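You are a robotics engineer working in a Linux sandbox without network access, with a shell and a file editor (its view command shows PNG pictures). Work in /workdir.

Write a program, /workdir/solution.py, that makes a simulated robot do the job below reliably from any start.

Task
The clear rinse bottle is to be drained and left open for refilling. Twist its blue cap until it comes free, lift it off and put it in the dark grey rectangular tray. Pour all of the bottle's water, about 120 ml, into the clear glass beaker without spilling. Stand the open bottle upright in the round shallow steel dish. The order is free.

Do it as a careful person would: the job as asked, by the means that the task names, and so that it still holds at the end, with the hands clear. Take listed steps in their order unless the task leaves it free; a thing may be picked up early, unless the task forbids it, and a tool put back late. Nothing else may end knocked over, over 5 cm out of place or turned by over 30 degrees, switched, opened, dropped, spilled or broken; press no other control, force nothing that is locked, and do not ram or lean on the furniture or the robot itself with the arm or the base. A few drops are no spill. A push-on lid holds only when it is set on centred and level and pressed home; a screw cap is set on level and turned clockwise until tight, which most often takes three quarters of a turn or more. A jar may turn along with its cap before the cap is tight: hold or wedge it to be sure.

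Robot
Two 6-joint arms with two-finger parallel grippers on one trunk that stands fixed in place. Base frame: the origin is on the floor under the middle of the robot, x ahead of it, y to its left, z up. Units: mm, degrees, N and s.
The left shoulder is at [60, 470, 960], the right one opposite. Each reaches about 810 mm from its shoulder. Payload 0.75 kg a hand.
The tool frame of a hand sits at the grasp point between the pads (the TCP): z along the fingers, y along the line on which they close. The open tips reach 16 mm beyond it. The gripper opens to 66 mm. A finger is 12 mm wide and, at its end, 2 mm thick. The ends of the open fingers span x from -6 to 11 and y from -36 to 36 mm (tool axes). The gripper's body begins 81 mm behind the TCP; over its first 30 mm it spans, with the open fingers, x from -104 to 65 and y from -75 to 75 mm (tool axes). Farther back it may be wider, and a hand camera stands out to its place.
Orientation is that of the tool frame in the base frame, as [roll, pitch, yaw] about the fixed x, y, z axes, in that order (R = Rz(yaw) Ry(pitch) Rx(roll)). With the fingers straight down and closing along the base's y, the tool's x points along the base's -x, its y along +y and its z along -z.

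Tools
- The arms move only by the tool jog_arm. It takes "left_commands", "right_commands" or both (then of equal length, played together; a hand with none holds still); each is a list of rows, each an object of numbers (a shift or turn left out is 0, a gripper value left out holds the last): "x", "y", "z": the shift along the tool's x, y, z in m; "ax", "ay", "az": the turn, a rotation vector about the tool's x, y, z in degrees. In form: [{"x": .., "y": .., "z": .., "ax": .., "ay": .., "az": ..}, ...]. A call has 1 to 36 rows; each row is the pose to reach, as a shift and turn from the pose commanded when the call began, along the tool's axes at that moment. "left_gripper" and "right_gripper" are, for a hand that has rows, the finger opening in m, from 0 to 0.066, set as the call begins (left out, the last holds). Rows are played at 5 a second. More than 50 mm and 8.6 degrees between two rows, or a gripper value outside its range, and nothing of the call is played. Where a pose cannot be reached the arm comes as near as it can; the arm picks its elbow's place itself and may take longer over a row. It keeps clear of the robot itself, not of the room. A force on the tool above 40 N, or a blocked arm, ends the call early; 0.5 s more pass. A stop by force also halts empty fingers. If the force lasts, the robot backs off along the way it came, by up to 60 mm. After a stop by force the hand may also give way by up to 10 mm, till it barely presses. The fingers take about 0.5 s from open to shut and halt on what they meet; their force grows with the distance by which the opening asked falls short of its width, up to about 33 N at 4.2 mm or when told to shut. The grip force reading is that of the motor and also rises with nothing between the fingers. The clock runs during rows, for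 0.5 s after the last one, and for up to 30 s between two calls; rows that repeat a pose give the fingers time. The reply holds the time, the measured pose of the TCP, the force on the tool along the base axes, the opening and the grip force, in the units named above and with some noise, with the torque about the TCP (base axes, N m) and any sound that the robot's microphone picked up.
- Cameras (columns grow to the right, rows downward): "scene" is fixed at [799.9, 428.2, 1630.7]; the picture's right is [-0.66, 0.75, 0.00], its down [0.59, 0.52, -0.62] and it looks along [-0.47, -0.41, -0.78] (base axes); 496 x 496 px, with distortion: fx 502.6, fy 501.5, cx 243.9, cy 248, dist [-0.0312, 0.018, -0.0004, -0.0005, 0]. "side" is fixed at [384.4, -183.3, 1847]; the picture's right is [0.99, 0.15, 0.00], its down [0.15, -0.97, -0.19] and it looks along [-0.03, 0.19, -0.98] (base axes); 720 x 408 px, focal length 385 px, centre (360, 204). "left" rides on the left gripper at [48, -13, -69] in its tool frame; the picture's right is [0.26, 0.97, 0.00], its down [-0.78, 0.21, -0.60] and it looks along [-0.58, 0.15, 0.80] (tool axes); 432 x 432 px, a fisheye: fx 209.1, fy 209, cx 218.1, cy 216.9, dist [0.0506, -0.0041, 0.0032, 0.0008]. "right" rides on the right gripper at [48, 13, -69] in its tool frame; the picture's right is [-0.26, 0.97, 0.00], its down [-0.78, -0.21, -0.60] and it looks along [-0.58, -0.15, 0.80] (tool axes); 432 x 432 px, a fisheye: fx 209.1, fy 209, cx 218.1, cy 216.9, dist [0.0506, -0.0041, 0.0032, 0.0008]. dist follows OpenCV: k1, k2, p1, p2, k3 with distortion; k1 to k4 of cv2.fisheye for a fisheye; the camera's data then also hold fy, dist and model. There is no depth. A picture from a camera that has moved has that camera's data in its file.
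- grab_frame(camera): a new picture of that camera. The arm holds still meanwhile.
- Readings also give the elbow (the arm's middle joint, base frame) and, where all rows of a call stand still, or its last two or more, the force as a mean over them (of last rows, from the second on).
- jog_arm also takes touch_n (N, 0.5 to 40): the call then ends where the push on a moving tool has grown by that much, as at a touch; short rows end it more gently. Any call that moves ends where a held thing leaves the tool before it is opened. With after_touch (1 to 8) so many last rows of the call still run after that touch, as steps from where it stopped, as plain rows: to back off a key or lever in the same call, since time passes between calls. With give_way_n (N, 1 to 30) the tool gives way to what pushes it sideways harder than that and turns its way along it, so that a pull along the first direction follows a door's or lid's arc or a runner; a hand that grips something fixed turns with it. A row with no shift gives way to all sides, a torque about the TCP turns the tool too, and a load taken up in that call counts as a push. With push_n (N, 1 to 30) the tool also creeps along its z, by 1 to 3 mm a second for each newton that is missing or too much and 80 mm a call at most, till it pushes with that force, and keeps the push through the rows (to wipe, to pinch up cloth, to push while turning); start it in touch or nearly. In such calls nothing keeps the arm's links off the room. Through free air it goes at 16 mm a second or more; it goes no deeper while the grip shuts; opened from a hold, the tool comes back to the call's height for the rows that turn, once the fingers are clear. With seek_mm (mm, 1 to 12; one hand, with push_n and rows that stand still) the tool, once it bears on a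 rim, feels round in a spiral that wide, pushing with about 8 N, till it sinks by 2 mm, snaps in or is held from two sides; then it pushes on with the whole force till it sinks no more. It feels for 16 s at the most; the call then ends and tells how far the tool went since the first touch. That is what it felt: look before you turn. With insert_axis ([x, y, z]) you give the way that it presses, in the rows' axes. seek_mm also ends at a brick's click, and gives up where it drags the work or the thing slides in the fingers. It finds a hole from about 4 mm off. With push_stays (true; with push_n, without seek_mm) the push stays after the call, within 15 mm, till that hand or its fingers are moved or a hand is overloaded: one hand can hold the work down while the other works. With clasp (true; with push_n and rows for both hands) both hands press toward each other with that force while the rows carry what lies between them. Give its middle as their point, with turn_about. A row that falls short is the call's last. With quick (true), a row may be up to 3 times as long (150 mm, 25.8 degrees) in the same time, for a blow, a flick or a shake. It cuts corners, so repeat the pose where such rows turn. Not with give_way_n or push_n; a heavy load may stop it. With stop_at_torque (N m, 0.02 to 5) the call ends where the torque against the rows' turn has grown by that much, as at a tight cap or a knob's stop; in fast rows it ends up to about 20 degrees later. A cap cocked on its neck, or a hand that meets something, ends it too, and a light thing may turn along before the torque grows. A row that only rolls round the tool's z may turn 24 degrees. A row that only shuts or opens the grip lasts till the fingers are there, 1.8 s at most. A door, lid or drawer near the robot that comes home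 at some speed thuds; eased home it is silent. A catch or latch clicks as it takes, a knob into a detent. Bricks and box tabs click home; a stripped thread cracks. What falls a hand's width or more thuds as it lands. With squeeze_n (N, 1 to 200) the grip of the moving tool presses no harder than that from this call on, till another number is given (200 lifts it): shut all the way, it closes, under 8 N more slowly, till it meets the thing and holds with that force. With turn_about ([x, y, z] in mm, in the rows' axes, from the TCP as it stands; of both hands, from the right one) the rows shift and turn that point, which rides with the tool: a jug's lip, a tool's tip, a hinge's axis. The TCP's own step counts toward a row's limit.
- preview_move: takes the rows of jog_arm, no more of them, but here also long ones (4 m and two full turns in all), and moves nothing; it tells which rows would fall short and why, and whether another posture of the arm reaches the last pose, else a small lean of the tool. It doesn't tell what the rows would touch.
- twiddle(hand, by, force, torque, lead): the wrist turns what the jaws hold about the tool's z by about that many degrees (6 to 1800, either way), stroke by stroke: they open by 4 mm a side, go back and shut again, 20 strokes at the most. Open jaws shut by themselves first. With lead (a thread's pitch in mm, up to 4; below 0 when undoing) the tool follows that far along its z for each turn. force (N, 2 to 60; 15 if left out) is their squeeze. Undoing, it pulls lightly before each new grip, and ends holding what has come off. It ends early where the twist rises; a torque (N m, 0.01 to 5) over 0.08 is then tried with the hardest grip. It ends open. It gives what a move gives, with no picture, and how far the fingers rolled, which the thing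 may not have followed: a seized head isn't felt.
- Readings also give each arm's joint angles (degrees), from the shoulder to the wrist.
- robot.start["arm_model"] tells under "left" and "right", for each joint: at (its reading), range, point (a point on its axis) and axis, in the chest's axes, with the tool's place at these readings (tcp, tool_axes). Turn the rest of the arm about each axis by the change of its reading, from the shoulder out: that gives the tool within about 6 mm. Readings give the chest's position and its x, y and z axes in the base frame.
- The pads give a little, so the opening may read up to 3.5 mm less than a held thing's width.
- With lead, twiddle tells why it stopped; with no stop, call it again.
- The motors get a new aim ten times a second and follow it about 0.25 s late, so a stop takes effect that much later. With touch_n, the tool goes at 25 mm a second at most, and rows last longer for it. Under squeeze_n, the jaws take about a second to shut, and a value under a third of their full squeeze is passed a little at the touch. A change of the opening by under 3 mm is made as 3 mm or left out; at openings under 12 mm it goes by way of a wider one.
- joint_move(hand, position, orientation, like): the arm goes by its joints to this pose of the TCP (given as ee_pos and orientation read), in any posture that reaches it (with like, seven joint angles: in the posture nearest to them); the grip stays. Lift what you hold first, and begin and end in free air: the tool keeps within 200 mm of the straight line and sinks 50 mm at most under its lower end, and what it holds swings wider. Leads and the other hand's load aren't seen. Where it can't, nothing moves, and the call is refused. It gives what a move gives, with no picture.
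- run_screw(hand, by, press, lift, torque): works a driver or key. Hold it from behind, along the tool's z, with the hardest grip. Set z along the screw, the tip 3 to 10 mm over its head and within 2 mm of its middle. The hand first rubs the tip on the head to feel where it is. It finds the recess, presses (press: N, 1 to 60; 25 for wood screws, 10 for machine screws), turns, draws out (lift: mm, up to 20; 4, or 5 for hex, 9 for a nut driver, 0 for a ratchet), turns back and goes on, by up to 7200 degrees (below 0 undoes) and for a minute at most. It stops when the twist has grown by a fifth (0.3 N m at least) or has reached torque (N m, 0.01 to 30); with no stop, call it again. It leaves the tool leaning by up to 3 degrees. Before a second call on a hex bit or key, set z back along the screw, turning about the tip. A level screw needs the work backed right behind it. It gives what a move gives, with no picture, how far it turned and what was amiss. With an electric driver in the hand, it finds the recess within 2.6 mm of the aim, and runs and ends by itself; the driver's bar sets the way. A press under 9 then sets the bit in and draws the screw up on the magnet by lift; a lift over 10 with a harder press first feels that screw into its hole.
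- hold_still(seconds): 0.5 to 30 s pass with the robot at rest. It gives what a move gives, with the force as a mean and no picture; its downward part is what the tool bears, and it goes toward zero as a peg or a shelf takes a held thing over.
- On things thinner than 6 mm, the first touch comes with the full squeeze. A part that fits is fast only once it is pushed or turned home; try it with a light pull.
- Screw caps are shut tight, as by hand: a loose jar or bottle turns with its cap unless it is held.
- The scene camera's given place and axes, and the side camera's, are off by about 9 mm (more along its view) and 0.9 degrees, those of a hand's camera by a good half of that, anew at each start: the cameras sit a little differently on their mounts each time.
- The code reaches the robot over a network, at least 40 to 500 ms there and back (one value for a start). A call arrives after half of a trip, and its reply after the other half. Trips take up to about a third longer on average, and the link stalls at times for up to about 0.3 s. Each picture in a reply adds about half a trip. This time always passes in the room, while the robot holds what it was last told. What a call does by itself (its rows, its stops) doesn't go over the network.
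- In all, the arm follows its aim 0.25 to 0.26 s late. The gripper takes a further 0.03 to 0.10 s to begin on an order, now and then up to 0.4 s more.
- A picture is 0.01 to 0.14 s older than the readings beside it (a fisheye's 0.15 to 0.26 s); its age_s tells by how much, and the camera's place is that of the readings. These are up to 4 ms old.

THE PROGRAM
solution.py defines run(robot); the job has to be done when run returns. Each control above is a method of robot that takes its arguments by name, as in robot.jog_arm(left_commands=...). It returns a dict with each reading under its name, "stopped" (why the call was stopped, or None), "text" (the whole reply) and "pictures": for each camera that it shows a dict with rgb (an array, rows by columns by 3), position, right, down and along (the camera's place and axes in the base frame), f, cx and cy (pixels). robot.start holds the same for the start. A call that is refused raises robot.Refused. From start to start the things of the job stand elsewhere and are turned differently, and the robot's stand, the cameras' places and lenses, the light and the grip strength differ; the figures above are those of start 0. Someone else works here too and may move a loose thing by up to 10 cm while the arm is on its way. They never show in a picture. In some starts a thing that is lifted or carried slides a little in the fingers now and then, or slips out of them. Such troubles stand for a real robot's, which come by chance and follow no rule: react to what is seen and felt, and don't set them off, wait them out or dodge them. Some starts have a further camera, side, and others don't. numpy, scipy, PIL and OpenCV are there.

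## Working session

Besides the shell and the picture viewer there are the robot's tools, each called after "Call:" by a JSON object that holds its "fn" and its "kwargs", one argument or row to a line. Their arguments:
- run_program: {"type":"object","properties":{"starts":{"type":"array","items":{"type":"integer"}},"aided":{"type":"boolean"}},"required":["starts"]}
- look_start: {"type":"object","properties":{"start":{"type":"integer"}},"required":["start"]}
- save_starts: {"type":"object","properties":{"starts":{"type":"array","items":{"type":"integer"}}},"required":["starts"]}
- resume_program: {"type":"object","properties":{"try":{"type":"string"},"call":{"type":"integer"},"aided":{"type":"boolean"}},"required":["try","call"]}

Start 0 reads:
time_s: 0.0
left_ee_pos: [302.0, 185.4, 1133.5]
left_orientation: [179.4, -0.5, 179.9]
left_contact_force: [-0.9, 0.0, 0.3]
left_wrist_torque: [-0.05, -0.03, 0.01]
left_width: 65.9
left_finger_force: 0.1
left_joint angles: [49.6, 5.3, 0.0, 69.2, 0.1, 106.3, 49.5]
left_elbow: [116.9, 403.9, 1253.0]
right_ee_pos: [275.9, -89.6, 1080.4]
right_orientation: [-179.4, -0.4, -179.9]
right_contact_force: [-0.2, 0.4, 0.9]
right_wrist_torque: [-0.06, -0.02, -0.02]
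right_width: 65.9
right_finger_force: 0.1
right_joint angles: [60.4, 16.9, 0.0, 63.5, 0.0, 100.4, 60.3]
right_elbow: [131.1, -344.9, 1230.0]
chest position: [0.1, -0.0, 960.1]
chest axes: [[1.0, -0.0002, 0.0], [0.0002, 1.0, 0.0], [0.0, 0.0, 1.0]]
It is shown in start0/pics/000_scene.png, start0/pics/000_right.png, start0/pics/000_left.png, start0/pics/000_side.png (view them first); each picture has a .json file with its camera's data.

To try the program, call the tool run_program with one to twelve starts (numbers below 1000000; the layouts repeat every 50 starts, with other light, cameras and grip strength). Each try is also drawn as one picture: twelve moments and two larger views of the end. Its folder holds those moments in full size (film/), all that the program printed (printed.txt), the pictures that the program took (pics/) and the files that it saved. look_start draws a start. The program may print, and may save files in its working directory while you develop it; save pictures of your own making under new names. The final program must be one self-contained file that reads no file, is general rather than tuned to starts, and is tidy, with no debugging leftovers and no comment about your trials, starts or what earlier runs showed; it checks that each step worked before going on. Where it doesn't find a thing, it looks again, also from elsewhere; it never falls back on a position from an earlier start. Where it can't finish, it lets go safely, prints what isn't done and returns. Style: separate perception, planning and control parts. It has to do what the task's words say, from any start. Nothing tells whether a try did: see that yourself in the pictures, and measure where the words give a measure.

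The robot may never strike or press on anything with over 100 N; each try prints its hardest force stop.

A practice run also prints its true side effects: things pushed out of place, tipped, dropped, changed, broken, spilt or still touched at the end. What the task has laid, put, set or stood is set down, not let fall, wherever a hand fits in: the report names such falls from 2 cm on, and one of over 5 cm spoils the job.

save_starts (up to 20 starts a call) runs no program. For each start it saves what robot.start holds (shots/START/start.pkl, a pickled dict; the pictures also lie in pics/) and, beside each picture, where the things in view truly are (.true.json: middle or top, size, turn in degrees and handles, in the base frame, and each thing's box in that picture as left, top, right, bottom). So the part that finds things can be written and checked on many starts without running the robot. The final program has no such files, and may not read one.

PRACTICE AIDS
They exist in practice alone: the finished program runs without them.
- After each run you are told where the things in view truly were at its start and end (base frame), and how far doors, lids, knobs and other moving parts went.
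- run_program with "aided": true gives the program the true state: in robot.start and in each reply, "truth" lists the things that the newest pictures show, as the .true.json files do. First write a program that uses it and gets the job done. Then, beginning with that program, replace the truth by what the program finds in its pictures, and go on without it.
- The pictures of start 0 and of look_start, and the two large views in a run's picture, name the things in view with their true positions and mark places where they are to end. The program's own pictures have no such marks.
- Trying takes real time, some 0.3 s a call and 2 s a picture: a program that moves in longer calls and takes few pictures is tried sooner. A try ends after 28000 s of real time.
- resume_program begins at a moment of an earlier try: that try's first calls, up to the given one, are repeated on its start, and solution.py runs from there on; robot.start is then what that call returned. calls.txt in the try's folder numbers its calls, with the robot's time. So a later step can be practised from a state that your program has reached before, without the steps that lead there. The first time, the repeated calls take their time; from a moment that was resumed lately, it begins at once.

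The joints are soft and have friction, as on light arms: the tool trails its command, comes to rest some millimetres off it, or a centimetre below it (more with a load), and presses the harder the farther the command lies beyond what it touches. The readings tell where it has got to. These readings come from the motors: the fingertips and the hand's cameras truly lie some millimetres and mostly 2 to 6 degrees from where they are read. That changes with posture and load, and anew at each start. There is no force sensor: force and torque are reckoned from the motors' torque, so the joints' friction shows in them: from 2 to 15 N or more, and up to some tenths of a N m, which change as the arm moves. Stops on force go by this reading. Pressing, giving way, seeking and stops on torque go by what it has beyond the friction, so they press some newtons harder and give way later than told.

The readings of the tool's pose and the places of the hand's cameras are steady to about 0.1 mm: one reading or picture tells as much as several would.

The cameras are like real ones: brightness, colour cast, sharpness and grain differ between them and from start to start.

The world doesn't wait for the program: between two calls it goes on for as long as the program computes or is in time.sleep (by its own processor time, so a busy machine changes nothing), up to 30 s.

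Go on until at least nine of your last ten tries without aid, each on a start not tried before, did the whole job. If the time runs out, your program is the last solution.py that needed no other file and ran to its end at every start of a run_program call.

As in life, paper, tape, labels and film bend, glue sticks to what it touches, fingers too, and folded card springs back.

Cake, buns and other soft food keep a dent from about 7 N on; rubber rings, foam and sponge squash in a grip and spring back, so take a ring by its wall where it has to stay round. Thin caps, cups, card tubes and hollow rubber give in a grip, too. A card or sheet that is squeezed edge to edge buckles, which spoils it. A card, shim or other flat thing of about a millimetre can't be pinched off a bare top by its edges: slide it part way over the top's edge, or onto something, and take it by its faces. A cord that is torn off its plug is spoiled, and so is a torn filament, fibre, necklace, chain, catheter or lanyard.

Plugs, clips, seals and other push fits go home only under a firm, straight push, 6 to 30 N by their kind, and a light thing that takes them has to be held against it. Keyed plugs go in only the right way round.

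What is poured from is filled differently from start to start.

```bash
cd /workdir && ls -laR . | head -50 && nproc && free -g && python3 -c "import numpy, scipy, cv2, PIL; print(numpy.__version__, scipy.__version__, cv2.__version__, PIL.__version__)"; python3 --version; for f in start0/pics/*.json; do echo $f; cat $f; echo; done
```

```text
.:
total 16
drwxr-xr-x  4 agent agent 4096 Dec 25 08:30 .
drwxr-xr-x 22 root  root  4096 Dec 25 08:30 ..
drwxr-xr-x  2 agent agent 4096 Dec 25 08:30 pics
drwxr-xr-x  3 agent agent 4096 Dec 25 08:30 start0

./pics:
total 8
drwxr-xr-x 2 agent agent 4096 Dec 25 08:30 .
drwxr-xr-x 4 agent agent 4096 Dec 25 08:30 ..

./start0:
total 12
drwxr-xr-x 3 agent agent 4096 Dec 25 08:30 .
drwxr-xr-x 4 agent agent 4096 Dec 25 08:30 ..
drwxr-xr-x 2 agent agent 4096 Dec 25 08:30 pics

./start0/pics:
total 1288
drwxr-xr-x 2 agent agent   4096 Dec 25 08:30 .
drwxr-xr-x 3 agent agent   4096 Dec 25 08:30 ..
-rw-r--r-- 1 agent agent    270 Jan  1  1970 000_left.json
-rw-r--r-- 1 agent agent 295765 Jan  1  1970 000_left.png
-rw-r--r-- 1 agent agent    272 Jan  1  1970 000_right.json
-rw-r--r-- 1 agent agent 230660 Jan  1  1970 000_right.png
-rw-r--r-- 1 agent agent    274 Jan  1  1970 000_scene.json
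-rw-r--r-- 1 agent agent 362306 Jan  1  1970 000_scene.png
-rw-r--r-- 1 agent agent    194 Jan  1  1970 000_side.json
-rw-r--r-- 1 agent agent 396789 Jan  1  1970 000_side.png
2
               total        used        free      shared  buff/cache   available
Mem:               3           0           3           0           0           3
Swap:              0           0           0
2.3.5 1.16.1 4.12.0 12.3.0
Python 3.13.15
start0/pics/000_left.json
{"position": [256.1, 172.3, 1204.1], "right": [-0.256, 0.9665, 0.0128], "down": [0.7808, 0.199, 0.5921], "along": [0.5698, 0.1616, -0.8057], "f": 209.1, "cx": 218.1, "cy": 216.9, "fy": 209.0, "dist": [0.0506, -0.0041, 0.0032, 0.0008], "model": "fisheye", "age_s": 0.231}
start0/pics/000_right.json
{"position": [227.2, -75.7, 1150.0], "right": [0.2535, 0.9672, -0.0115], "down": [0.78, -0.1974, 0.5938], "along": [0.5721, -0.1595, -0.8045], "f": 209.1, "cx": 218.1, "cy": 216.9, "fy": 209.0, "dist": [0.0506, -0.0041, 0.0032, 0.0008], "model": "fisheye", "age_s": 0.236}
start0/pics/000_scene.json
{"position": [799.9, 428.2, 1630.7], "right": [-0.6631, 0.7485, 0.0], "down": [0.5855, 0.5187, -0.623], "along": [-0.4663, -0.4131, -0.7822], "f": 502.6, "cx": 243.9, "cy": 248.0, "fy": 501.5, "dist": [-0.0312, 0.018, -0.0004, -0.0005, 0], "model": "radial", "age_s": 0.022}
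start0/pics/000_side.json
{"position": [384.4, -183.3, 1847.0], "right": [0.9879, 0.1549, 0.0], "down": [0.1521, -0.97, -0.1896], "along": [-0.0294, 0.1873, -0.9819], "f": 385.2, "cx": 360.0, "cy": 204.0, "age_s": 0.039}
```

View /workdir/start0/pics/000_scene.png

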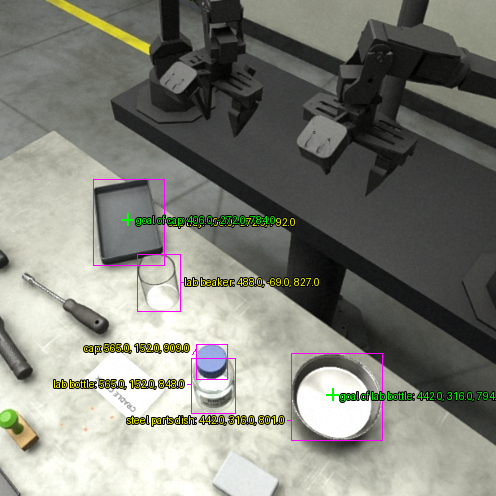

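View /workdir/start0/pics/000_right.png

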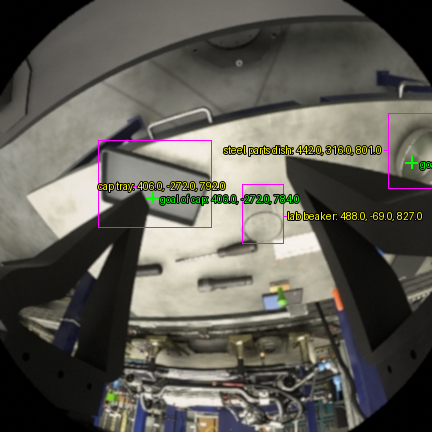

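View /workdir/start0/pics/000_left.png

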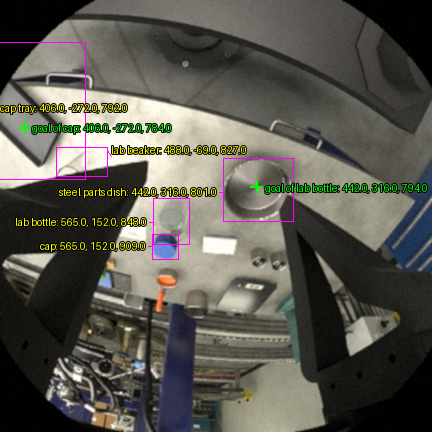

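View /workdir/start0/pics/000_side.png

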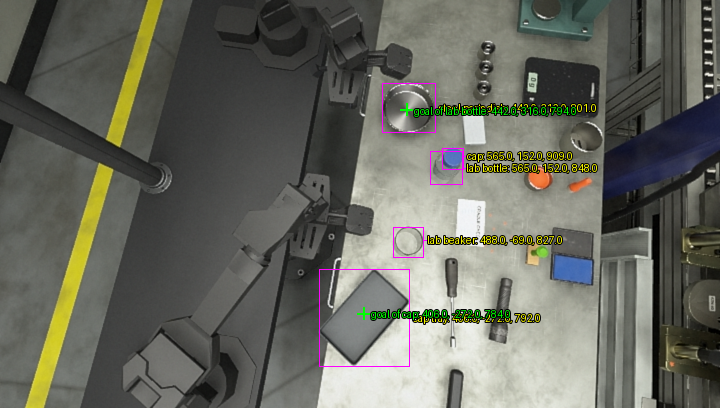

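Call:
{"fn": "save_starts", "kwargs": {
  "starts": [0,1,2,3,4,5,6,7,8,9,10,11,12,13,14,15,16,17,18,19]
}}

```text
shots/0: start.pkl, pics/000_scene.true.json, pics/000_right.true.json, pics/000_left.true.json, pics/000_side.true.json
shots/1: start.pkl, pics/000_scene.true.json, pics/000_right.true.json, pics/000_left.true.json, pics/000_side.true.json
shots/2: start.pkl, pics/000_scene.true.json, pics/000_right.true.json, pics/000_left.true.json, pics/000_side.true.json
shots/3: start.pkl, pics/000_scene.true.json, pics/000_right.true.json, pics/000_left.true.json, pics/000_side.true.json
shots/4: start.pkl, pics/000_scene.true.json, pics/000_right.true.json, pics/000_left.true.json, pics/000_side.true.json
shots/5: start.pkl, pics/000_scene.true.json, pics/000_right.true.json, pics/000_left.true.json, pics/000_side.true.json
shots/6: start.pkl, pics/000_scene.true.json, pics/000_right.true.json, pics/000_left.true.json, pics/000_side.true.json
shots/7: start.pkl, pics/000_scene.true.json, pics/000_right.true.json, pics/000_left.true.json, pics/000_side.true.json
shots/8: start.pkl, pics/000_scene.true.json, pics/000_right.true.json, pics/000_left.true.json, pics/000_side.true.json
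shots/9: start.pkl, pics/000_scene.true.json, pics/000_right.true.json, pics/000_left.true.json, pics/000_side.true.json
shots/10: start.pkl, pics/000_scene.true.json, pics/000_right.true.json, pics/000_left.true.json, pics/000_side.true.json
shots/11: start.pkl, pics/000_scene.true.json, pics/000_right.true.json, pics/000_left.true.json, pics/000_side.true.json
shots/12: start.pkl, pics/000_scene.true.json, pics/000_right.true.json, pics/000_left.true.json, pics/000_side.true.json
shots/13: start.pkl, pics/000_scene.true.json, pics/000_right.true.json, pics/000_left.true.json, pics/000_side.true.json
shots/14: start.pkl, pics/000_scene.true.json, pics/000_right.true.json, pics/000_left.true.json, pics/000_side.true.json
shots/15: start.pkl, pics/000_scene.true.json, pics/000_right.true.json, pics/000_left.true.json, pics/000_side.true.json
shots/16: start.pkl, pics/000_scene.true.json, pics/000_right.true.json, pics/000_left.true.json, pics/000_side.true.json
shots/17: start.pkl, pics/000_scene.true.json, pics/000_right.true.json, pics/000_left.true.json, pics/000_side.true.json
shots/18: start.pkl, pics/000_scene.true.json, pics/000_right.true.json, pics/000_left.true.json, pics/000_side.true.json
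shots/19: start.pkl, pics/000_scene.true.json, pics/000_right.true.json, pics/000_left.true.json, pics/000_side.true.json
```

Call:
{"fn": "save_starts", "kwargs": {
  "starts": [20,21,22,23,24,25,26,27,28,29,30,31,32,33,34,35,36,37,38,39]
}}

```text
shots/20: start.pkl, pics/000_scene.true.json, pics/000_right.true.json, pics/000_left.true.json, pics/000_side.true.json
shots/21: start.pkl, pics/000_scene.true.json, pics/000_right.true.json, pics/000_left.true.json, pics/000_side.true.json
shots/22: start.pkl, pics/000_scene.true.json, pics/000_right.true.json, pics/000_left.true.json, pics/000_side.true.json
shots/23: start.pkl, pics/000_scene.true.json, pics/000_right.true.json, pics/000_left.true.json, pics/000_side.true.json
shots/24: start.pkl, pics/000_scene.true.json, pics/000_right.true.json, pics/000_left.true.json, pics/000_side.true.json
shots/25: start.pkl, pics/000_scene.true.json, pics/000_right.true.json, pics/000_left.true.json, pics/000_side.true.json
shots/26: start.pkl, pics/000_scene.true.json, pics/000_right.true.json, pics/000_left.true.json, pics/000_side.true.json
shots/27: start.pkl, pics/000_scene.true.json, pics/000_right.true.json, pics/000_left.true.json, pics/000_side.true.json
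shots/28: start.pkl, pics/000_scene.true.json, pics/000_right.true.json, pics/000_left.true.json, pics/000_side.true.json
shots/29: start.pkl, pics/000_scene.true.json, pics/000_right.true.json, pics/000_left.true.json, pics/000_side.true.json
shots/30: start.pkl, pics/000_scene.true.json, pics/000_right.true.json, pics/000_left.true.json, pics/000_side.true.json
shots/31: start.pkl, pics/000_scene.true.json, pics/000_right.true.json, pics/000_left.true.json, pics/000_side.true.json
shots/32: start.pkl, pics/000_scene.true.json, pics/000_right.true.json, pics/000_left.true.json, pics/000_side.true.json
shots/33: start.pkl, pics/000_scene.true.json, pics/000_right.true.json, pics/000_left.true.json, pics/000_side.true.json
shots/34: start.pkl, pics/000_scene.true.json, pics/000_right.true.json, pics/000_left.true.json, pics/000_side.true.json
shots/35: start.pkl, pics/000_scene.true.json, pics/000_right.true.json, pics/000_left.true.json, pics/000_side.true.json
shots/36: start.pkl, pics/000_scene.true.json, pics/000_right.true.json, pics/000_left.true.json, pics/000_side.true.json
shots/37: start.pkl, pics/000_scene.true.json, pics/000_right.true.json, pics/000_left.true.json, pics/000_side.true.json
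shots/38: start.pkl, pics/000_scene.true.json, pics/000_right.true.json, pics/000_left.true.json, pics/000_side.true.json
shots/39: start.pkl, pics/000_scene.true.json, pics/000_right.true.json, pics/000_left.true.json, pics/000_side.true.json
```

```bash
cd /workdir && ls -R shots/0 shots/1; cat shots/0/pics/000_scene.true.json; echo; cat shots/0/pics/000_side.true.json; echo; python3 -c "
import pickle
d=pickle.load(open('shots/0/start.pkl','rb'))
for k,v in d.items():
    if k=='pictures':
        for c,p in v.items(): print(c,{a:(b if a!='rgb' else b.shape) for a,b in p.items()})
    else: print(k,repr(v))
"
```

```text
shots/0:
pics
start.pkl

shots/0/pics:
000_left.json
000_left.png
000_left.true.json
000_right.json
000_right.png
000_right.true.json
000_scene.json
000_scene.png
000_scene.true.json
000_side.json
000_side.png
000_side.true.json

shots/1:
pics
start.pkl

shots/1/pics:
000_left.json
000_left.png
000_left.true.json
000_right.json
000_right.png
000_right.true.json
000_scene.json
000_scene.png
000_scene.true.json
000_side.json
000_side.png
000_side.true.json
{"time_s": 0.0, "things": [{"name": "lab bottle", "centre": [565.0, 152.0, 848.0], "size": [70.0, 70.0, 136.0], "yaw": 143.0, "tilt": 0, "foot_top_z": [780.0, 916.0], "box": [191, 358, 235, 413]}, {"name": "cap", "centre": [565.0, 152.0, 909.0], "size": [47.0, 47.0, 26.0], "yaw": 143.0, "tilt": 0, "foot_top_z": [896.0, 922.0], "box": [196, 344, 227, 379]}, {"name": "cap tray", "top": [406.0, -272.0, 784.0], "size": [214.0, 124.0], "yaw": 56.0}, {"name": "lab beaker", "centre": [488.0, -69.0, 827.0], "size": [75.0, 71.0, 95.0], "yaw": 88.0, "tilt": 0, "foot_top_z": [780.0, 875.0], "box": [137, 254, 180, 311]}, {"name": "nut dish", "top": [442.0, 316.0, 794.0], "size": [94.0, 94.0], "yaw": -30.0}, {"name":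 "cap tray", "centre": [406.0, -272.0, 792.0], "size": [220.0, 130.0, 25.0], "yaw": 56.0, "tilt": 0, "foot_top_z": [780.0, 805.0], "box": [93, 179, 164, 265]}, {"name": "steel parts dish", "centre": [442.0, 316.0, 801.0], "size": [150.0, 146.0, 42.0], "yaw": -30.0, "tilt": 0, "foot_top_z": [780.0, 822.0], "box": [291, 353, 382, 440]}]}
{"time_s": 0.0, "things": [{"name": "lab bottle", "centre": [565.0, 152.0, 848.0], "size": [70.0, 70.0, 136.0], "yaw": 143.0, "tilt": 0, "foot_top_z": [780.0, 916.0], "box": [430, 151, 462, 184]}, {"name": "cap", "centre": [565.0, 152.0, 909.0], "size": [47.0, 47.0, 26.0], "yaw": 143.0, "tilt": 0, "foot_top_z": [896.0, 922.0], "box": [442, 148, 463, 169]}, {"name": "cap tray", "top": [406.0, -272.0, 784.0], "size": [214.0, 124.0], "yaw": 56.0}, {"name": "lab beaker", "centre": [488.0, -69.0, 827.0], "size": [75.0, 71.0, 95.0], "yaw": 88.0, "tilt": 0, "foot_top_z": [780.0, 875.0], "box": [393, 227, 423, 257]}, {"name": "nut dish", "top": [442.0, 316.0, 794.0], "size": [94.0, 94.0], "yaw": -30.0}, {"name": "cap tray", "centre": [406.0, -272.0, 792.0], "size": [220.0, 130.0, 25.0], "yaw": 56.0, "tilt": 0, "foot_top_z": [780.0, 805.0], "box": [319, 269, 409, 366]}, {"name": "steel parts dish", "centre": [442.0, 316.0, 801.0], "size": [150.0, 146.0, 42.0], "yaw": -30.0, "tilt": 0, "foot_top_z": [780.0, 822.0], "box": [382, 83, 435, 132]}]}
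stopped None
text 'time_s: 0.0\nleft_ee_pos: [302.0, 185.4, 1133.5]\nleft_orientation: [179.4, -0.5, 179.9]\nleft_contact_force: [-0.9, 0.0, 0.3]\nleft_wrist_torque: [-0.05, -0.03, 0.01]\nleft_width: 65.9\nleft_finger_force: 0.1\nleft_joint angles: [49.6, 5.3, 0.0, 69.2, 0.1, 106.3, 49.5]\nleft_elbow: [116.9, 403.9, 1253.0]\nright_ee_pos: [275.9, -89.6, 1080.4]\nright_orientation: [-179.4, -0.4, -179.9]\nright_contact_force: [-0.2, 0.4, 0.9]\nright_wrist_torque: [-0.06, -0.02, -0.02]\nright_width: 65.9\nright_finger_force: 0.1\nright_joint angles: [60.4, 16.9, 0.0, 63.5, 0.0, 100.4, 60.3]\nright_elbow: [131.1, -344.9, 1230.0]\nchest position: [0.1, -0.0, 960.1]\nchest axes: [[1.0, -0.0002, 0.0], [0.0002, 1.0, 0.0], [0.0, 0.0, 1.0]]'
time_s 0.0
left_ee_pos [302.0, 185.4, 1133.5]
left_orientation [179.4, -0.5, 179.9]
left_contact_force [-0.9, 0.0, 0.3]
left_wrist_torque [-0.05, -0.03, 0.01]
left_width 65.9
left_finger_force 0.1
left_joint angles [49.6, 5.3, 0.0, 69.2, 0.1, 106.3, 49.5]
left_elbow [116.9, 403.9, 1253.0]
right_ee_pos [275.9, -89.6, 1080.4]
right_orientation [-179.4, -0.4, -179.9]
right_contact_force [-0.2, 0.4, 0.9]
right_wrist_torque [-0.06, -0.02, -0.02]
right_width 65.9
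right_finger_force 0.1
right_joint angles [60.4, 16.9, 0.0, 63.5, 0.0, 100.4, 60.3]
right_elbow [131.1, -344.9, 1230.0]
chest position [0.1, -0.0, 960.1]
chest axes [[1.0, -0.0002, 0.0], [0.0002, 1.0, 0.0], [0.0, 0.0, 1.0]]
scene {'position': array([ 799.9,  428.2, 1630.7]), 'right': array([-0.6631,  0.7485,  0.    ]), 'down': array([ 0.5855,  0.5187, -0.623 ]), 'along': array([-0.4663, -0.4131, -0.7822]), 'f': 502.6, 'cx': 243.9, 'cy': 248.0, 'fy': 501.5, 'dist': array([-0.0312,  0.018 , -0.0004, -0.0005,  0.    ]), 'model': 'radial', 'age_s': 0.022, 'rgb': (496, 496, 3)}
right {'position': array([ 227.2,  -75.7, 1150. ]), 'right': array([ 0.2535,  0.9672, -0.0115]), 'down': array([ 0.78  , -0.1974,  0.5938]), 'along': array([ 0.5721, -0.1595, -0.8045]), 'f': 209.1, 'cx': 218.1, 'cy': 216.9, 'fy': 209.0, 'dist': array([ 0.0506, -0.0041,  0.0032,  0.0008]), 'model': 'fisheye', 'age_s': 0.236, 'rgb': (432, 432, 3)}
left {'position': array([ 256.1,  172.3, 1204.1]), 'right': array([-0.256 ,  0.9665,  0.0128]), 'down': array([0.7808, 0.199 , 0.5921]), 'along': array([ 0.5698,  0.1616, -0.8057]), 'f': 209.1, 'cx': 218.1, 'cy': 216.9, 'fy': 209.0, 'dist': array([ 0.0506, -0.0041,  0.0032,  0.0008]), 'model': 'fisheye', 'age_s': 0.231, 'rgb': (432, 432, 3)}
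side {'position': array([ 384.4, -183.3, 1847. ]), 'right': array([0.9879, 0.1549, 0.    ]), 'down': array([ 0.1521, -0.97  , -0.1896]), 'along': array([-0.0294,  0.1873, -0.9819]), 'f': 385.2, 'cx': 360.0, 'cy': 204.0, 'age_s': 0.039, 'rgb': (408, 720, 3)}
arm_model {'left': {'at': [49.6, 5.34, 0.0, 69.15, 0.06, 106.29, 49.51], 'range': [[-175.0, 175.0], [-104.0, 70.0], [0.0, 0.0], [2.0, 178.0], [-175.0, 175.0], [-105.0, 126.0], [-175.0, 175.0]], 'point': [[60.0, 470.0, -48.0], [60.0, 470.0, 0.0], [60.0, 470.0, 0.0], [116.5, 403.6, 293.2], [241.4, 256.8, 346.6], [303.9, 183.4, 373.4], [302.9, 184.5, 268.6]], 'axis': [[0.0, 0.0, -1.0], [0.7616, 0.6481, 0.0], [0.0, 0.0, 0.0], [0.7616, 0.6481, 0.0], [-0.6245, 0.7338, -0.2674], [0.7617, 0.6479, -0.001], [0.0096, -0.0098, 0.9999]], 'slides': [False, False, False, False, False, False, False], 'tcp': [302.0, 185.4, 173.6], 'tool_axes': [[-1.0, 0.001, 0.0088], [0.0011, 1.0, 0.0098], [-0.0088, 0.0098, -0.9999]]}, 'right': {'at': [60.43, 16.88, 0.0, 63.46, 0.05, 100.42, 60.31], 'range': [[-175.0, 175.0], [-104.0, 70.0], [0.0, 0.0], [2.0, 178.0], [-175.0, 175.0], [-105.0, 126.0], [-175.0, 175.0]], 'point': [[60.0, -470.0, -48.1], [60.0, -470.0, 0.0], [60.0, -470.0, 0.0], [131.1, -344.7, 269.8], [228.4, -173.2, 303.4], [277.0, -87.5, 320.1], [276.3, -88.6, 215.4]], 'axis': [[0.0, 0.0, 1.0], [-0.8698, 0.4935, 0.0], [0.0, 0.0, 0.0], [-0.8698, 0.4935, 0.0], [0.4865, 0.8574, 0.1678], [-0.8698, 0.4933, 0.0008], [-0.0073, -0.0112, -0.9999]], 'slides': [False, False, False, False, False, False, False], 'tcp': [275.7, -89.7, 120.4], 'tool_axes': [[-1.0, -0.0015, 0.0065], [-0.0016, 0.9999, -0.0112], [-0.0065, -0.0112, -0.9999]]}}
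```

Call:
{"fn": "save_starts", "kwargs": {
  "starts": [40,41,42,43,44,45,46,47,48,49,50,51,52,53,54,55,56,57,58,59]
}}

```text
shots/40: start.pkl, pics/000_scene.true.json, pics/000_right.true.json, pics/000_left.true.json, pics/000_side.true.json
shots/41: start.pkl, pics/000_scene.true.json, pics/000_right.true.json, pics/000_left.true.json, pics/000_side.true.json
shots/42: start.pkl, pics/000_scene.true.json, pics/000_right.true.json, pics/000_left.true.json, pics/000_side.true.json
shots/43: start.pkl, pics/000_scene.true.json, pics/000_right.true.json, pics/000_left.true.json, pics/000_side.true.json
shots/44: start.pkl, pics/000_scene.true.json, pics/000_right.true.json, pics/000_left.true.json, pics/000_side.true.json
shots/45: start.pkl, pics/000_scene.true.json, pics/000_right.true.json, pics/000_left.true.json, pics/000_side.true.json
shots/46: start.pkl, pics/000_scene.true.json, pics/000_right.true.json, pics/000_left.true.json, pics/000_side.true.json
shots/47: start.pkl, pics/000_scene.true.json, pics/000_right.true.json, pics/000_left.true.json, pics/000_side.true.json
shots/48: start.pkl, pics/000_scene.true.json, pics/000_right.true.json, pics/000_left.true.json, pics/000_side.true.json
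shots/49: start.pkl, pics/000_scene.true.json, pics/000_right.true.json, pics/000_left.true.json, pics/000_side.true.json
shots/50: start.pkl, pics/000_scene.true.json, pics/000_right.true.json, pics/000_left.true.json, pics/000_side.true.json
shots/51: start.pkl, pics/000_scene.true.json, pics/000_right.true.json, pics/000_left.true.json, pics/000_side.true.json
shots/52: start.pkl, pics/000_scene.true.json, pics/000_right.true.json, pics/000_left.true.json, pics/000_side.true.json
shots/53: start.pkl, pics/000_scene.true.json, pics/000_right.true.json, pics/000_left.true.json, pics/000_side.true.json
shots/54: start.pkl, pics/000_scene.true.json, pics/000_right.true.json, pics/000_left.true.json, pics/000_side.true.json
shots/55: start.pkl, pics/000_scene.true.json, pics/000_right.true.json, pics/000_left.true.json, pics/000_side.true.json
shots/56: start.pkl, pics/000_scene.true.json, pics/000_right.true.json, pics/000_left.true.json, pics/000_side.true.json
shots/57: start.pkl, pics/000_scene.true.json, pics/000_right.true.json, pics/000_left.true.json, pics/000_side.true.json
shots/58: start.pkl, pics/000_scene.true.json, pics/000_right.true.json, pics/000_left.true.json, pics/000_side.true.json
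shots/59: start.pkl, pics/000_scene.true.json, pics/000_right.true.json, pics/000_left.true.json, pics/000_side.true.json
```

```bash
cd /workdir && cat > truth.py <<'EOF'
import json,glob,pickle,os
import numpy as np
def truth(s):
    out={}
    for f in sorted(glob.glob(f'/workdir/shots/{s}/pics/*.true.json')):
        for t in json.load(open(f))['things']:
            k=t['name']+('_top' if 'top' in t else '')
            out.setdefault(k,t)
    return out
def start(s): return pickle.load(open(f'/workdir/shots/{s}/start.pkl','rb'))
if __name__=='__main__':
  for s in range(60):
    if not os.path.exists(f'shots/{s}'): continue
    t=truth(s); d=start(s)
    print(s,[c for c in d['pictures']][3:], ' | '.join(f"{k[-6:]} {[int(x) for x in v['centre']]} {[int(x) for x in v['size']]}"+(f" y{v['yaw']:.0f}" if 'tray' in k else '') for k,v in sorted(t.items()) if 'centre' in v))
EOF
python3 truth.py
```

```text
0 ['side'] cap [565, 152, 909] [47, 47, 26] | p tray [406, -272, 792] [220, 130, 25] y56 | beaker [488, -69, 827] [75, 71, 95] | bottle [565, 152, 848] [70, 70, 136] | s dish [442, 316, 801] [150, 146, 42]
1 ['side'] cap [358, 122, 909] [47, 47, 26] | p tray [366, -388, 792] [220, 130, 25] y93 | x card [610, -30, 781] [127, 76, 2] | beaker [380, -57, 827] [75, 71, 95] | bottle [358, 122, 848] [70, 70, 136] | s dish [397, 331, 801] [150, 146, 42]Traceback (most recent call last):
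  File "/workdir/truth.py", line 15, in <module>
    print(s,[c for c in d['pictures']][3:], ' | '.join(f"{k[-6:]} {[int(x) for x in v['centre']]} {[int(x) for x in v['size']]}"+(f" y{v['yaw']:.0f}" if 'tray' in k else '') for k,v in sorted(t.items()) if 'centre' in v))
                                            ~~~~~~~~~~^^^^^^^^^^^^^^^^^^^^^^^^^^^^^^^^^^^^^^^^^^^^^^^^^^^^^^^^^^^^^^^^^^^^^^^^^^^^^^^^^^^^^^^^^^^^^^^^^^^^^^^^^^^^^^^^^^^^^^^^^^^^^^^^^^^^^^^^^^^^^^^^^^^^^^^^^^^^^^^^^^^^^^
  File "/workdir/truth.py", line 15, in <genexpr>
    print(s,[c for c in d['pictures']][3:], ' | '.join(f"{k[-6:]} {[int(x) for x in v['centre']]} {[int(x) for x in v['size']]}"+(f" y{v['yaw']:.0f}" if 'tray' in k else '') for k,v in sorted(t.items()) if 'centre' in v))
                                                                                                                    ~^^^^^^^^
KeyError: 'size'
```

```bash
cd /workdir && sed -i "s/{\[int(x) for x in v\['size'\]\]}/{[int(x) for x in v.get('size',[])]}/" truth.py && python3 truth.py; cat shots/2/pics/000_scene.true.json
```

```text
0 ['side'] cap [565, 152, 909] [47, 47, 26] | p tray [406, -272, 792] [220, 130, 25] y56 | beaker [488, -69, 827] [75, 71, 95] | bottle [565, 152, 848] [70, 70, 136] | s dish [442, 316, 801] [150, 146, 42]
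1 ['side'] cap [358, 122, 909] [47, 47, 26] | p tray [366, -388, 792] [220, 130, 25] y93 | x card [610, -30, 781] [127, 76, 2] | beaker [380, -57, 827] [75, 71, 95] | bottle [358, 122, 848] [70, 70, 136] | s dish [397, 331, 801] [150, 146, 42]
2 ['side'] cap [476, 5, 909] [47, 47, 26] | p tray [470, -357, 792] [220, 130, 25] y87 | beaker [436, -105, 827] [75, 71, 95] | bottle [476, 5, 848] [70, 70, 136] | driver [630, -250, 795] [229, 34, 30] | drawer [479, -250, 673] [] | s dish [402, 303, 801] [150, 146, 42]
3 ['side'] cap [415, 86, 909] [47, 47, 26] | p tray [381, -330, 792] [220, 130, 25] y-78 |  block [590, 240, 789] [90, 60, 18] | beaker [509, -79, 827] [75, 71, 95] | bottle [415, 86, 848] [70, 70, 136] | s dish [340, 291, 801] [150, 146, 42]
4 ['side'] cap [446, 65, 909] [47, 47, 26] | p tray [405, -329, 792] [220, 130, 25] y95 |  block [640, 190, 789] [90, 60, 18] | beaker [385, -79, 827] [75, 71, 95] | bottle [446, 65, 848] [70, 70, 136] | s dish [468, 234, 801] [150, 146, 42]
5 ['side'] cap [374, -30, 909] [47, 47, 26] | p tray [327, -394, 792] [220, 130, 25] y84 |  block [590, 190, 789] [90, 60, 18] | beaker [429, -159, 827] [75, 71, 95] | bottle [374, -30, 848] [70, 70, 136] | driver [580, -300, 795] [229, 34, 30] | s dish [463, 280, 801] [150, 146, 42]
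6 ['side'] cap [482, 15, 909] [47, 47, 26] | p tray [388, -373, 792] [220, 130, 25] y-139 | beaker [448, -103, 827] [75, 71, 95] | bottle [482, 15, 848] [70, 70, 136] | driver [580, -250, 795] [229, 34, 30] | s dish [361, 244, 801] [150, 146, 42]
7 ['side'] switch [679, 930, 975] [] | cap [500, 105, 909] [47, 47, 26] | p tray [416, -256, 792] [220, 130, 25] y96 | button [664, 875, 1060] [] | x card [610, -30, 781] [127, 76, 2] | beaker [334, -55, 827] [75, 71, 95] | bottle [500, 105, 848] [70, 70, 136] | driver [580, -250, 795] [229, 34, 30] | button [682, 930, 1150] [] | button [682, 860, 1150] []
8 ['side'] cap [505, 18, 909] [47, 47, 26] | p tray [471, -419, 792] [220, 130, 25] y66 | beaker [471, -213, 827] [75, 71, 95] | bottle [505, 18, 848] [70, 70, 136] | s dish [403, 192, 801] [150, 146, 42]
9 ['side'] cap [426, 74, 909] [47, 47, 26] | p tray [336, -326, 792] [220, 130, 25] y-83 |  block [590, 290, 789] [90, 60, 18] | beaker [376, -67, 827] [75, 71, 95] | bottle [426, 74, 848] [70, 70, 136] | drawer [429, 400, 673] [] | driver [580, -200, 795] [229, 34, 30] | s dish [383, 431, 801] [150, 146, 42] | n bush [600, 410, 800] [44, 44, 40]
10 ['side'] cap [413, 32, 909] [47, 47, 26] | p tray [485, -351, 792] [220, 130, 25] y-89 | beaker [420, -172, 827] [75, 71, 95] | bottle [413, 32, 848] [70, 70, 136] | s dish [405, 231, 801] [150, 146, 42]
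11 ['side'] cap [316, 31, 909] [47, 47, 26] | p tray [309, -367, 792] [220, 130, 25] y123 |  block [540, 190, 789] [90, 60, 18] | x card [560, -80, 781] [127, 76, 2] | beaker [395, -169, 827] [75, 71, 95] | bottle [316, 31, 848] [70, 70, 136] | driver [530, -300, 795] [229, 34, 30] | s dish [356, 246, 801] [150, 146, 42]
12 ['side'] cap [373, 116, 909] [47, 47, 26] | p tray [443, -282, 792] [220, 130, 25] y-90 |  block [590, 240, 789] [90, 60, 18] | beaker [355, -110, 827] [75, 71, 95] | bottle [373, 116, 848] [70, 70, 136] | s dish [428, 374, 801] [150, 146, 42]
13 ['side'] cap [382, 103, 909] [47, 47, 26] | p tray [328, -382, 792] [220, 130, 25] y88 |  block [540, 240, 789] [90, 60, 18] | x card [560, -30, 781] [127, 76, 2] | beaker [395, -22, 827] [75, 71, 95] | bottle [382, 103, 848] [70, 70, 136] | driver [530, -250, 795] [229, 34, 30] | drawer [379, -250, 673] [] | s dish [310, 270, 801] [150, 146, 42]
14 ['side'] cap [513, 10, 909] [47, 47, 26] | p tray [369, -324, 792] [220, 130, 25] y-121 | x card [610, -30, 781] [127, 76, 2] | beaker [426, -129, 827] [75, 71, 95] | bottle [513, 10, 848] [70, 70, 136] | driver [580, -250, 795] [229, 34, 30] | drawer [429, -250, 673] [] | s dish [400, 331, 801] [150, 146, 42]
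15 ['side'] cap [357, 102, 909] [47, 47, 26] | p tray [390, -251, 792] [220, 130, 25] y-163 |  block [590, 240, 789] [90, 60, 18] | x card [610, -30, 781] [127, 76, 2] | beaker [397, -46, 827] [75, 71, 95] | bottle [357, 102, 848] [70, 70, 136] | drawer [429, 350, 673] [] | s dish [388, 395, 801] [150, 146, 42] | n bush [600, 360, 800] [44, 44, 40]
16 ['side'] cap [507, -30, 909] [47, 47, 26] | p tray [366, -304, 792] [220, 130, 25] y-165 | beaker [346, -114, 827] [75, 71, 95] | bottle [507, -30, 848] [70, 70, 136] | s dish [426, 241, 801] [150, 146, 42]
17 ['side'] cap [401, -4, 909] [47, 47, 26] | p tray [441, -413, 792] [220, 130, 25] y23 | beaker [533, -54, 827] [75, 71, 95] | bottle [401, -4, 848] [70, 70, 136] | driver [630, -250, 795] [229, 34, 30] | s dish [393, 324, 801] [150, 146, 42]
18 ['side'] cap [418, -39, 909] [47, 47, 26] | p tray [468, -445, 792] [220, 130, 25] y-111 | beaker [407, -163, 827] [75, 71, 95] | bottle [418, -39, 848] [70, 70, 136] | driver [630, -300, 795] [229, 34, 30] | drawer [479, -300, 673] [] | s dish [389, 114, 801] [150, 146, 42]
19 ['side'] cap [392, 138, 909] [47, 47, 26] | p tray [391, -351, 792] [220, 130, 25] y-20 | x card [610, -30, 781] [127, 76, 2] | beaker [505, -9, 827] [75, 71, 95] | bottle [392, 138, 848] [70, 70, 136] | driver [580, -250, 795] [229, 34, 30] | s dish [366, 329, 801] [150, 146, 42]
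20 ['side'] cap [435, 129, 909] [47, 47, 26] | p tray [376, -315, 792] [220, 130, 25] y-82 |  block [590, 240, 789] [90, 60, 18] | x card [610, -30, 781] [127, 76, 2] | beaker [445, -4, 827] [75, 71, 95] | bottle [435, 129, 848] [70, 70, 136] | s dish [354, 326, 801] [150, 146, 42]
21 ['side'] cap [431, 61, 909] [47, 47, 26] | p tray [355, -370, 792] [220, 130, 25] y-104 | beaker [448, -75, 827] [75, 71, 95] | bottle [431, 61, 848] [70, 70, 136] | s dish [428, 342, 801] [150, 146, 42]
22 ['side'] cap [527, 49, 909] [47, 47, 26] | p tray [431, -202, 792] [220, 130, 25] y154 | beaker [515, -38, 827] [75, 71, 95] | bottle [527, 49, 848] [70, 70, 136]
23 ['side'] cap [484, 0, 909] [47, 47, 26] | p tray [416, -456, 792] [220, 130, 25] y-38 | beaker [479, -165, 827] [75, 71, 95] | bottle [484, 0, 848] [70, 70, 136] | s dish [457, 210, 801] [150, 146, 42]
24 ['side'] cap [338, 136, 909] [47, 47, 26] | p tray [434, -255, 792] [220, 130, 25] y99 |  block [590, 290, 789] [90, 60, 18] | x card [610, 20, 781] [127, 76, 2] | beaker [410, -25, 827] [75, 71, 95] | bottle [338, 136, 848] [70, 70, 136] | drawer [429, 400, 673] [] | driver [580, -200, 795] [229, 34, 30] | s dish [410, 357, 801] [150, 146, 42] | n bush [600, 410, 800] [44, 44, 40]
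25 ['side'] cap [351, -9, 909] [47, 47, 26] | p tray [406, -317, 792] [220, 130, 25] y-94 | beaker [510, -10, 827] [75, 71, 95] | bottle [351, -9, 848] [70, 70, 136] | driver [580, -250, 795] [229, 34, 30]
26 ['side'] cap [444, 13, 909] [47, 47, 26] | beaker [332, -48, 827] [75, 71, 95] | bottle [444, 13, 848] [70, 70, 136] | s dish [354, 241, 801] [150, 146, 42]
27 ['side'] cap [336, 153, 909] [47, 47, 26] | p tray [322, -294, 792] [220, 130, 25] y93 |  block [590, 290, 789] [90, 60, 18] | beaker [347, 6, 827] [75, 71, 95] | bottle [336, 153, 848] [70, 70, 136] | drawer [429, 400, 673] [] | s dish [399, 395, 801] [150, 146, 42] | n bush [600, 410, 800] [44, 44, 40]
28 ['side'] cap [355, 43, 909] [47, 47, 26] | p tray [324, -441, 792] [220, 130, 25] y-143 |  block [540, 190, 789] [90, 60, 18] | x card [560, -80, 781] [127, 76, 2] | beaker [312, -71, 827] [75, 71, 95] | bottle [355, 43, 848] [70, 70, 136] | driver [530, -300, 795] [229, 34, 30] | drawer [379, -300, 673] [] | s dish [342, 274, 801] [150, 146, 42]
29 ['side'] cap [538, 90, 909] [47, 47, 26] | button [714, 925, 1060] [] | beaker [513, -67, 827] [75, 71, 95] | bottle [538, 90, 848] [70, 70, 136]
30 ['side'] cap [375, 143, 909] [47, 47, 26] | p tray [399, -370, 792] [220, 130, 25] y-48 |  block [590, 240, 789] [90, 60, 18] | beaker [431, -59, 827] [75, 71, 95] | bottle [375, 143, 848] [70, 70, 136] | drawer [429, 350, 673] [] | s dish [378, 296, 801] [150, 146, 42] | n bush [600, 360, 800] [44, 44, 40]
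31 ['side'] cap [378, 135, 909] [47, 47, 26] | p tray [408, -326, 792] [220, 130, 25] y83 | beaker [425, -8, 827] [75, 71, 95] | bottle [378, 135, 848] [70, 70, 136] | s dish [442, 276, 801] [150, 146, 42]
32 ['side'] cap [465, 56, 909] [47, 47, 26] | x card [610, -30, 781] [127, 76, 2] | beaker [340, -22, 827] [75, 71, 95] | bottle [465, 56, 848] [70, 70, 136] | s dish [385, 286, 801] [150, 146, 42]
33 ['side'] cap [305, 11, 909] [47, 47, 26] | p tray [336, -280, 792] [220, 130, 25] y102 |  block [540, 240, 789] [90, 60, 18] | x card [560, -30, 781] [127, 76, 2] | beaker [427, 27, 827] [75, 71, 95] | bottle [305, 11, 848] [70, 70, 136] | driver [530, -250, 795] [229, 34, 30] | drawer [379, -250, 673] [] | s dish [287, 216, 801] [150, 146, 42]
34 ['side'] cap [437, 14, 909] [47, 47, 26] | p tray [392, -343, 792] [220, 130, 25] y-77 |  block [540, 240, 789] [90, 60, 18] | beaker [308, -59, 827] [75, 71, 95] | bottle [437, 14, 848] [70, 70, 136] | driver [530, -250, 795] [229, 34, 30] | s dish [295, 157, 801] [150, 146, 42]
35 ['side'] cap [431, 74, 909] [47, 47, 26] | p tray [381, -245, 792] [220, 130, 25] y-87 |  block [640, 240, 789] [90, 60, 18] | beaker [406, -45, 827] [75, 71, 95] | bottle [431, 74, 848] [70, 70, 136] | s dish [484, 309, 801] [150, 146, 42]
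36 ['side'] cap [370, 123, 909] [47, 47, 26] | p tray [513, -279, 792] [220, 130, 25] y-91 |  block [640, 290, 789] [90, 60, 18] | beaker [421, -1, 827] [75, 71, 95] | bottle [370, 123, 848] [70, 70, 136] | drawer [479, 400, 673] [] | s dish [453, 459, 801] [150, 146, 42] | n bush [650, 410, 800] [44, 44, 40]
37 ['side'] cap [521, 43, 909] [47, 47, 26] | p tray [387, -353, 792] [220, 130, 25] y32 | beaker [404, -44, 827] [75, 71, 95] | bottle [521, 43, 848] [70, 70, 136] | s dish [383, 258, 801] [150, 146, 42]
38 ['side'] cap [406, 82, 909] [47, 47, 26] | beaker [543, -83, 827] [75, 71, 95] | bottle [406, 82, 848] [70, 70, 136] | s dish [487, 304, 801] [150, 146, 42]
39 ['side'] cap [505, 34, 909] [47, 47, 26] | p tray [431, -384, 792] [220, 130, 25] y106 | beaker [454, -102, 827] [75, 71, 95] | bottle [505, 34, 848] [70, 70, 136]
40 ['side'] cap [386, 160, 909] [47, 47, 26] | p tray [366, -339, 792] [220, 130, 25] y-85 |  block [540, 290, 789] [90, 60, 18] | x card [560, 20, 781] [127, 76, 2] | beaker [343, -27, 827] [75, 71, 95] | bottle [386, 160, 848] [70, 70, 136] | drawer [379, 400, 673] [] | driver [530, -200, 795] [229, 34, 30] | drawer [379, -200, 673] [] | s dish [389, 388, 801] [150, 146, 42] | n bush [550, 410, 800] [44, 44, 40]
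41 ['side'] cap [434, 116, 909] [47, 47, 26] | p tray [379, -328, 792] [220, 130, 25] y61 |  block [590, 240, 789] [90, 60, 18] | x card [610, -30, 781] [127, 76, 2] | beaker [493, -51, 827] [75, 71, 95] | bottle [434, 116, 848] [70, 70, 136] | s dish [380, 399, 801] [150, 146, 42] | n bush [600, 360, 800] [44, 44, 40]
42 ['side'] cap [482, 81, 909] [47, 47, 26] | p tray [428, -234, 792] [220, 130, 25] y167 |  block [640, 240, 789] [90, 60, 18] | beaker [516, -28, 827] [75, 71, 95] | bottle [482, 81, 848] [70, 70, 136] | s dish [401, 282, 801] [150, 146, 42]
43 ['side'] cap [466, 173, 909] [47, 47, 26] | beaker [481, -34, 827] [75, 71, 95] | bottle [466, 173, 848] [70, 70, 136] | s dish [422, 382, 801] [150, 146, 42]
44 ['side'] cap [543, 140, 909] [47, 47, 26] | p tray [379, -348, 792] [220, 130, 25] y92 | beaker [453, 27, 827] [75, 71, 95] | bottle [543, 140, 848] [70, 70, 136] | s dish [402, 359, 801] [150, 146, 42]
45 ['side'] cap [418, 71, 909] [47, 47, 26] | p tray [329, -316, 792] [220, 130, 25] y-111 |  block [540, 190, 789] [90, 60, 18] | x card [560, -80, 781] [127, 76, 2] | beaker [313, -95, 827] [75, 71, 95] | bottle [418, 71, 848] [70, 70, 136] | driver [530, -300, 795] [229, 34, 30] | s dish [324, 234, 801] [150, 146, 42] | n bush [550, 310, 800] [44, 44, 40]
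46 ['side'] cap [319, 47, 909] [47, 47, 26] | p tray [345, -377, 792] [220, 130, 25] y-13 |  block [540, 190, 789] [90, 60, 18] | x card [560, -80, 781] [127, 76, 2] | beaker [342, -87, 827] [75, 71, 95] | bottle [319, 47, 848] [70, 70, 136] | driver [530, -300, 795] [229, 34, 30] | drawer [379, -300, 673] [] | s dish [309, 241, 801] [150, 146, 42] | n bush [550, 310, 800] [44, 44, 40]
47 ['side'] cap [299, 131, 909] [47, 47, 26] | p tray [359, -380, 792] [220, 130, 25] y80 |  block [540, 240, 789] [90, 60, 18] | x card [560, -30, 781] [127, 76, 2] | beaker [463, 46, 827] [75, 71, 95] | bottle [299, 131, 848] [70, 70, 136] | driver [530, -250, 795] [229, 34, 30] | s dish [358, 279, 801] [150, 146, 42]
48 ['side'] cap [455, 139, 909] [47, 47, 26] | p tray [333, -275, 792] [220, 130, 25] y-103 |  block [590, 290, 789] [90, 60, 18] | beaker [415, 25, 827] [75, 71, 95] | bottle [455, 139, 848] [70, 70, 136] | driver [580, -200, 795] [229, 34, 30] | s dish [437, 302, 801] [150, 146, 42]
49 ['side'] cap [345, 61, 909] [47, 47, 26] | p tray [319, -219, 792] [220, 130, 25] y-11 |  block [540, 290, 789] [90, 60, 18] | x card [560, 20, 781] [127, 76, 2] | beaker [277, -63, 827] [75, 71, 95] | bottle [345, 61, 848] [70, 70, 136] | driver [530, -200, 795] [229, 34, 30] | drawer [379, -200, 673] [] | s dish [292, 268, 801] [150, 146, 42]
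50 ['side'] cap [565, 152, 909] [47, 47, 26] | p tray [406, -272, 792] [220, 130, 25] y57 | beaker [488, -69, 827] [75, 71, 95] | bottle [565, 152, 848] [70, 70, 136] | s dish [442, 316, 801] [150, 146, 42]
51 ['side'] cap [358, 122, 909] [47, 47, 26] | p tray [366, -388, 792] [220, 130, 25] y93 |  block [590, 240, 789] [90, 60, 18] | beaker [380, -57, 827] [75, 71, 95] | bottle [358, 122, 848] [70, 70, 136] | drawer [429, 350, 673] [] | s dish [397, 331, 801] [150, 146, 42] | n bush [600, 360, 800] [44, 44, 40]
52 ['side'] cap [476, 5, 909] [47, 47, 26] | p tray [470, -357, 792] [220, 130, 25] y87 | beaker [436, -105, 827] [75, 71, 95] | bottle [476, 5, 848] [70, 70, 136] | s dish [402, 303, 801] [150, 146, 42]
53 ['side'] cap [415, 86, 909] [47, 47, 26] | p tray [381, -330, 792] [220, 130, 25] y-78 |  block [590, 240, 789] [90, 60, 18] | beaker [509, -79, 827] [75, 71, 95] | bottle [415, 86, 848] [70, 70, 136] | s dish [340, 291, 801] [150, 146, 42] | n bush [600, 360, 800] [44, 44, 40]
54 ['side'] cap [446, 65, 909] [47, 47, 26] | p tray [405, -329, 792] [220, 130, 25] y95 | beaker [385, -79, 827] [75, 71, 95] | bottle [446, 65, 848] [70, 70, 136] | s dish [468, 234, 801] [150, 146, 42]
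55 ['side'] cap [374, -30, 909] [47, 47, 26] | p tray [327, -394, 792] [220, 130, 25] y84 |  block [590, 190, 789] [90, 60, 18] | beaker [429, -159, 827] [75, 71, 95] | bottle [374, -30, 848] [70, 70, 136] | s dish [463, 280, 801] [150, 146, 42]
56 ['side'] cap [482, 15, 909] [47, 47, 26] | p tray [388, -373, 792] [220, 130, 25] y-139 | beaker [448, -103, 827] [75, 71, 95] | bottle [482, 15, 848] [70, 70, 136] | driver [580, -250, 795] [229, 34, 30] | drawer [429, -250, 673] [] | s dish [361, 244, 801] [150, 146, 42]
57 ['side'] cap [500, 105, 909] [47, 47, 26] | p tray [416, -256, 792] [220, 130, 25] y96 |  block [590, 240, 789] [90, 60, 18] | x card [610, -30, 781] [127, 76, 2] | beaker [334, -55, 827] [75, 71, 95] | bottle [500, 105, 848] [70, 70, 136] | driver [580, -250, 795] [229, 34, 30] | s dish [409, 295, 801] [150, 146, 42] | n bush [600, 360, 800] [44, 44, 40]
58 ['side'] switch [728, 880, 975] [] | cap [505, 18, 909] [47, 47, 26] | button [714, 825, 1060] [] | beaker [471, -213, 827] [75, 71, 95] | bottle [505, 18, 848] [70, 70, 136] | switch [728, 935, 1060] [] | button [732, 880, 1150] [] | button [732, 810, 1150] [] | s dish [403, 192, 801] [150, 146, 42]
59 ['side'] cap [426, 74, 909] [47, 47, 26] | p tray [336, -326, 792] [220, 130, 25] y-83 |  block [590, 290, 789] [90, 60, 18] | beaker [376, -67, 827] [75, 71, 95] | bottle [426, 74, 848] [70, 70, 136] | driver [580, -200, 795] [229, 34, 30] | s dish [383, 431, 801] [150, 146, 42]
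{"time_s": 0.0, "things": [{"name": "lab bottle", "centre": [476.0, 5.0, 848.0], "size": [70.0, 70.0, 136.0], "yaw": 1.0, "tilt": 0, "foot_top_z": [780.0, 916.0], "box": [320, 223, 356, 273]}, {"name": "cap", "centre": [476.0, 5.0, 909.0], "size": [47.0, 47.0, 26.0], "yaw": 1.0, "tilt": 0, "foot_top_z": [896.0, 922.0], "box": [331, 207, 355, 231]}, {"name": "cap tray", "top": [470.0, -357.0, 784.0], "size": [214.0, 124.0], "yaw": 87.0}, {"name": "lab beaker", "centre": [436.0, -105.0, 827.0], "size": [75.0, 71.0, 95.0], "yaw": 91.0, "tilt": 0, "foot_top_z": [780.0, 875.0], "box": [279, 241, 316, 295]}, {"name": "nut dish", "top": [402.0, 303.0, 794.0], "size": [94.0, 94.0], "yaw": 16.0}, {"name": "steel parts dish", "centre": [402.0, 303.0, 801.0], "size": [150.0, 146.0, 42.0], "yaw": 16.0, "tilt": 0, "foot_top_z": [780.0, 822.0], "box": [336, 162, 392, 201]}, {"name": "cap tray", "centre": [470.0, -357.0, 792.0], "size": [220.0, 130.0, 25.0], "yaw": 87.0, "tilt": 0, "foot_top_z": [780.0, 805.0], "box": [170, 314, 302, 439]}, {"name": "nut driver", "centre": [630.0, -250.0, 795.0], "size": [229.0, 34.0, 30.0], "yaw": -82.0, "tilt": 0, "foot_top_z": [780.0, 810.0], "handles": [[620.0, -183.0, 795.0]], "box": [319, 322, 373, 432]}, {"name": "right bench drawer", "centre": [479.0, -250.0, 673.0], "handles": [[300.0, -250.0, 690.0]], "moves": "slides", "axis": [-1.0, 0.0, 0.0], "now": 0.0, "shut_open": [0.0, 340.0]}]}
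```

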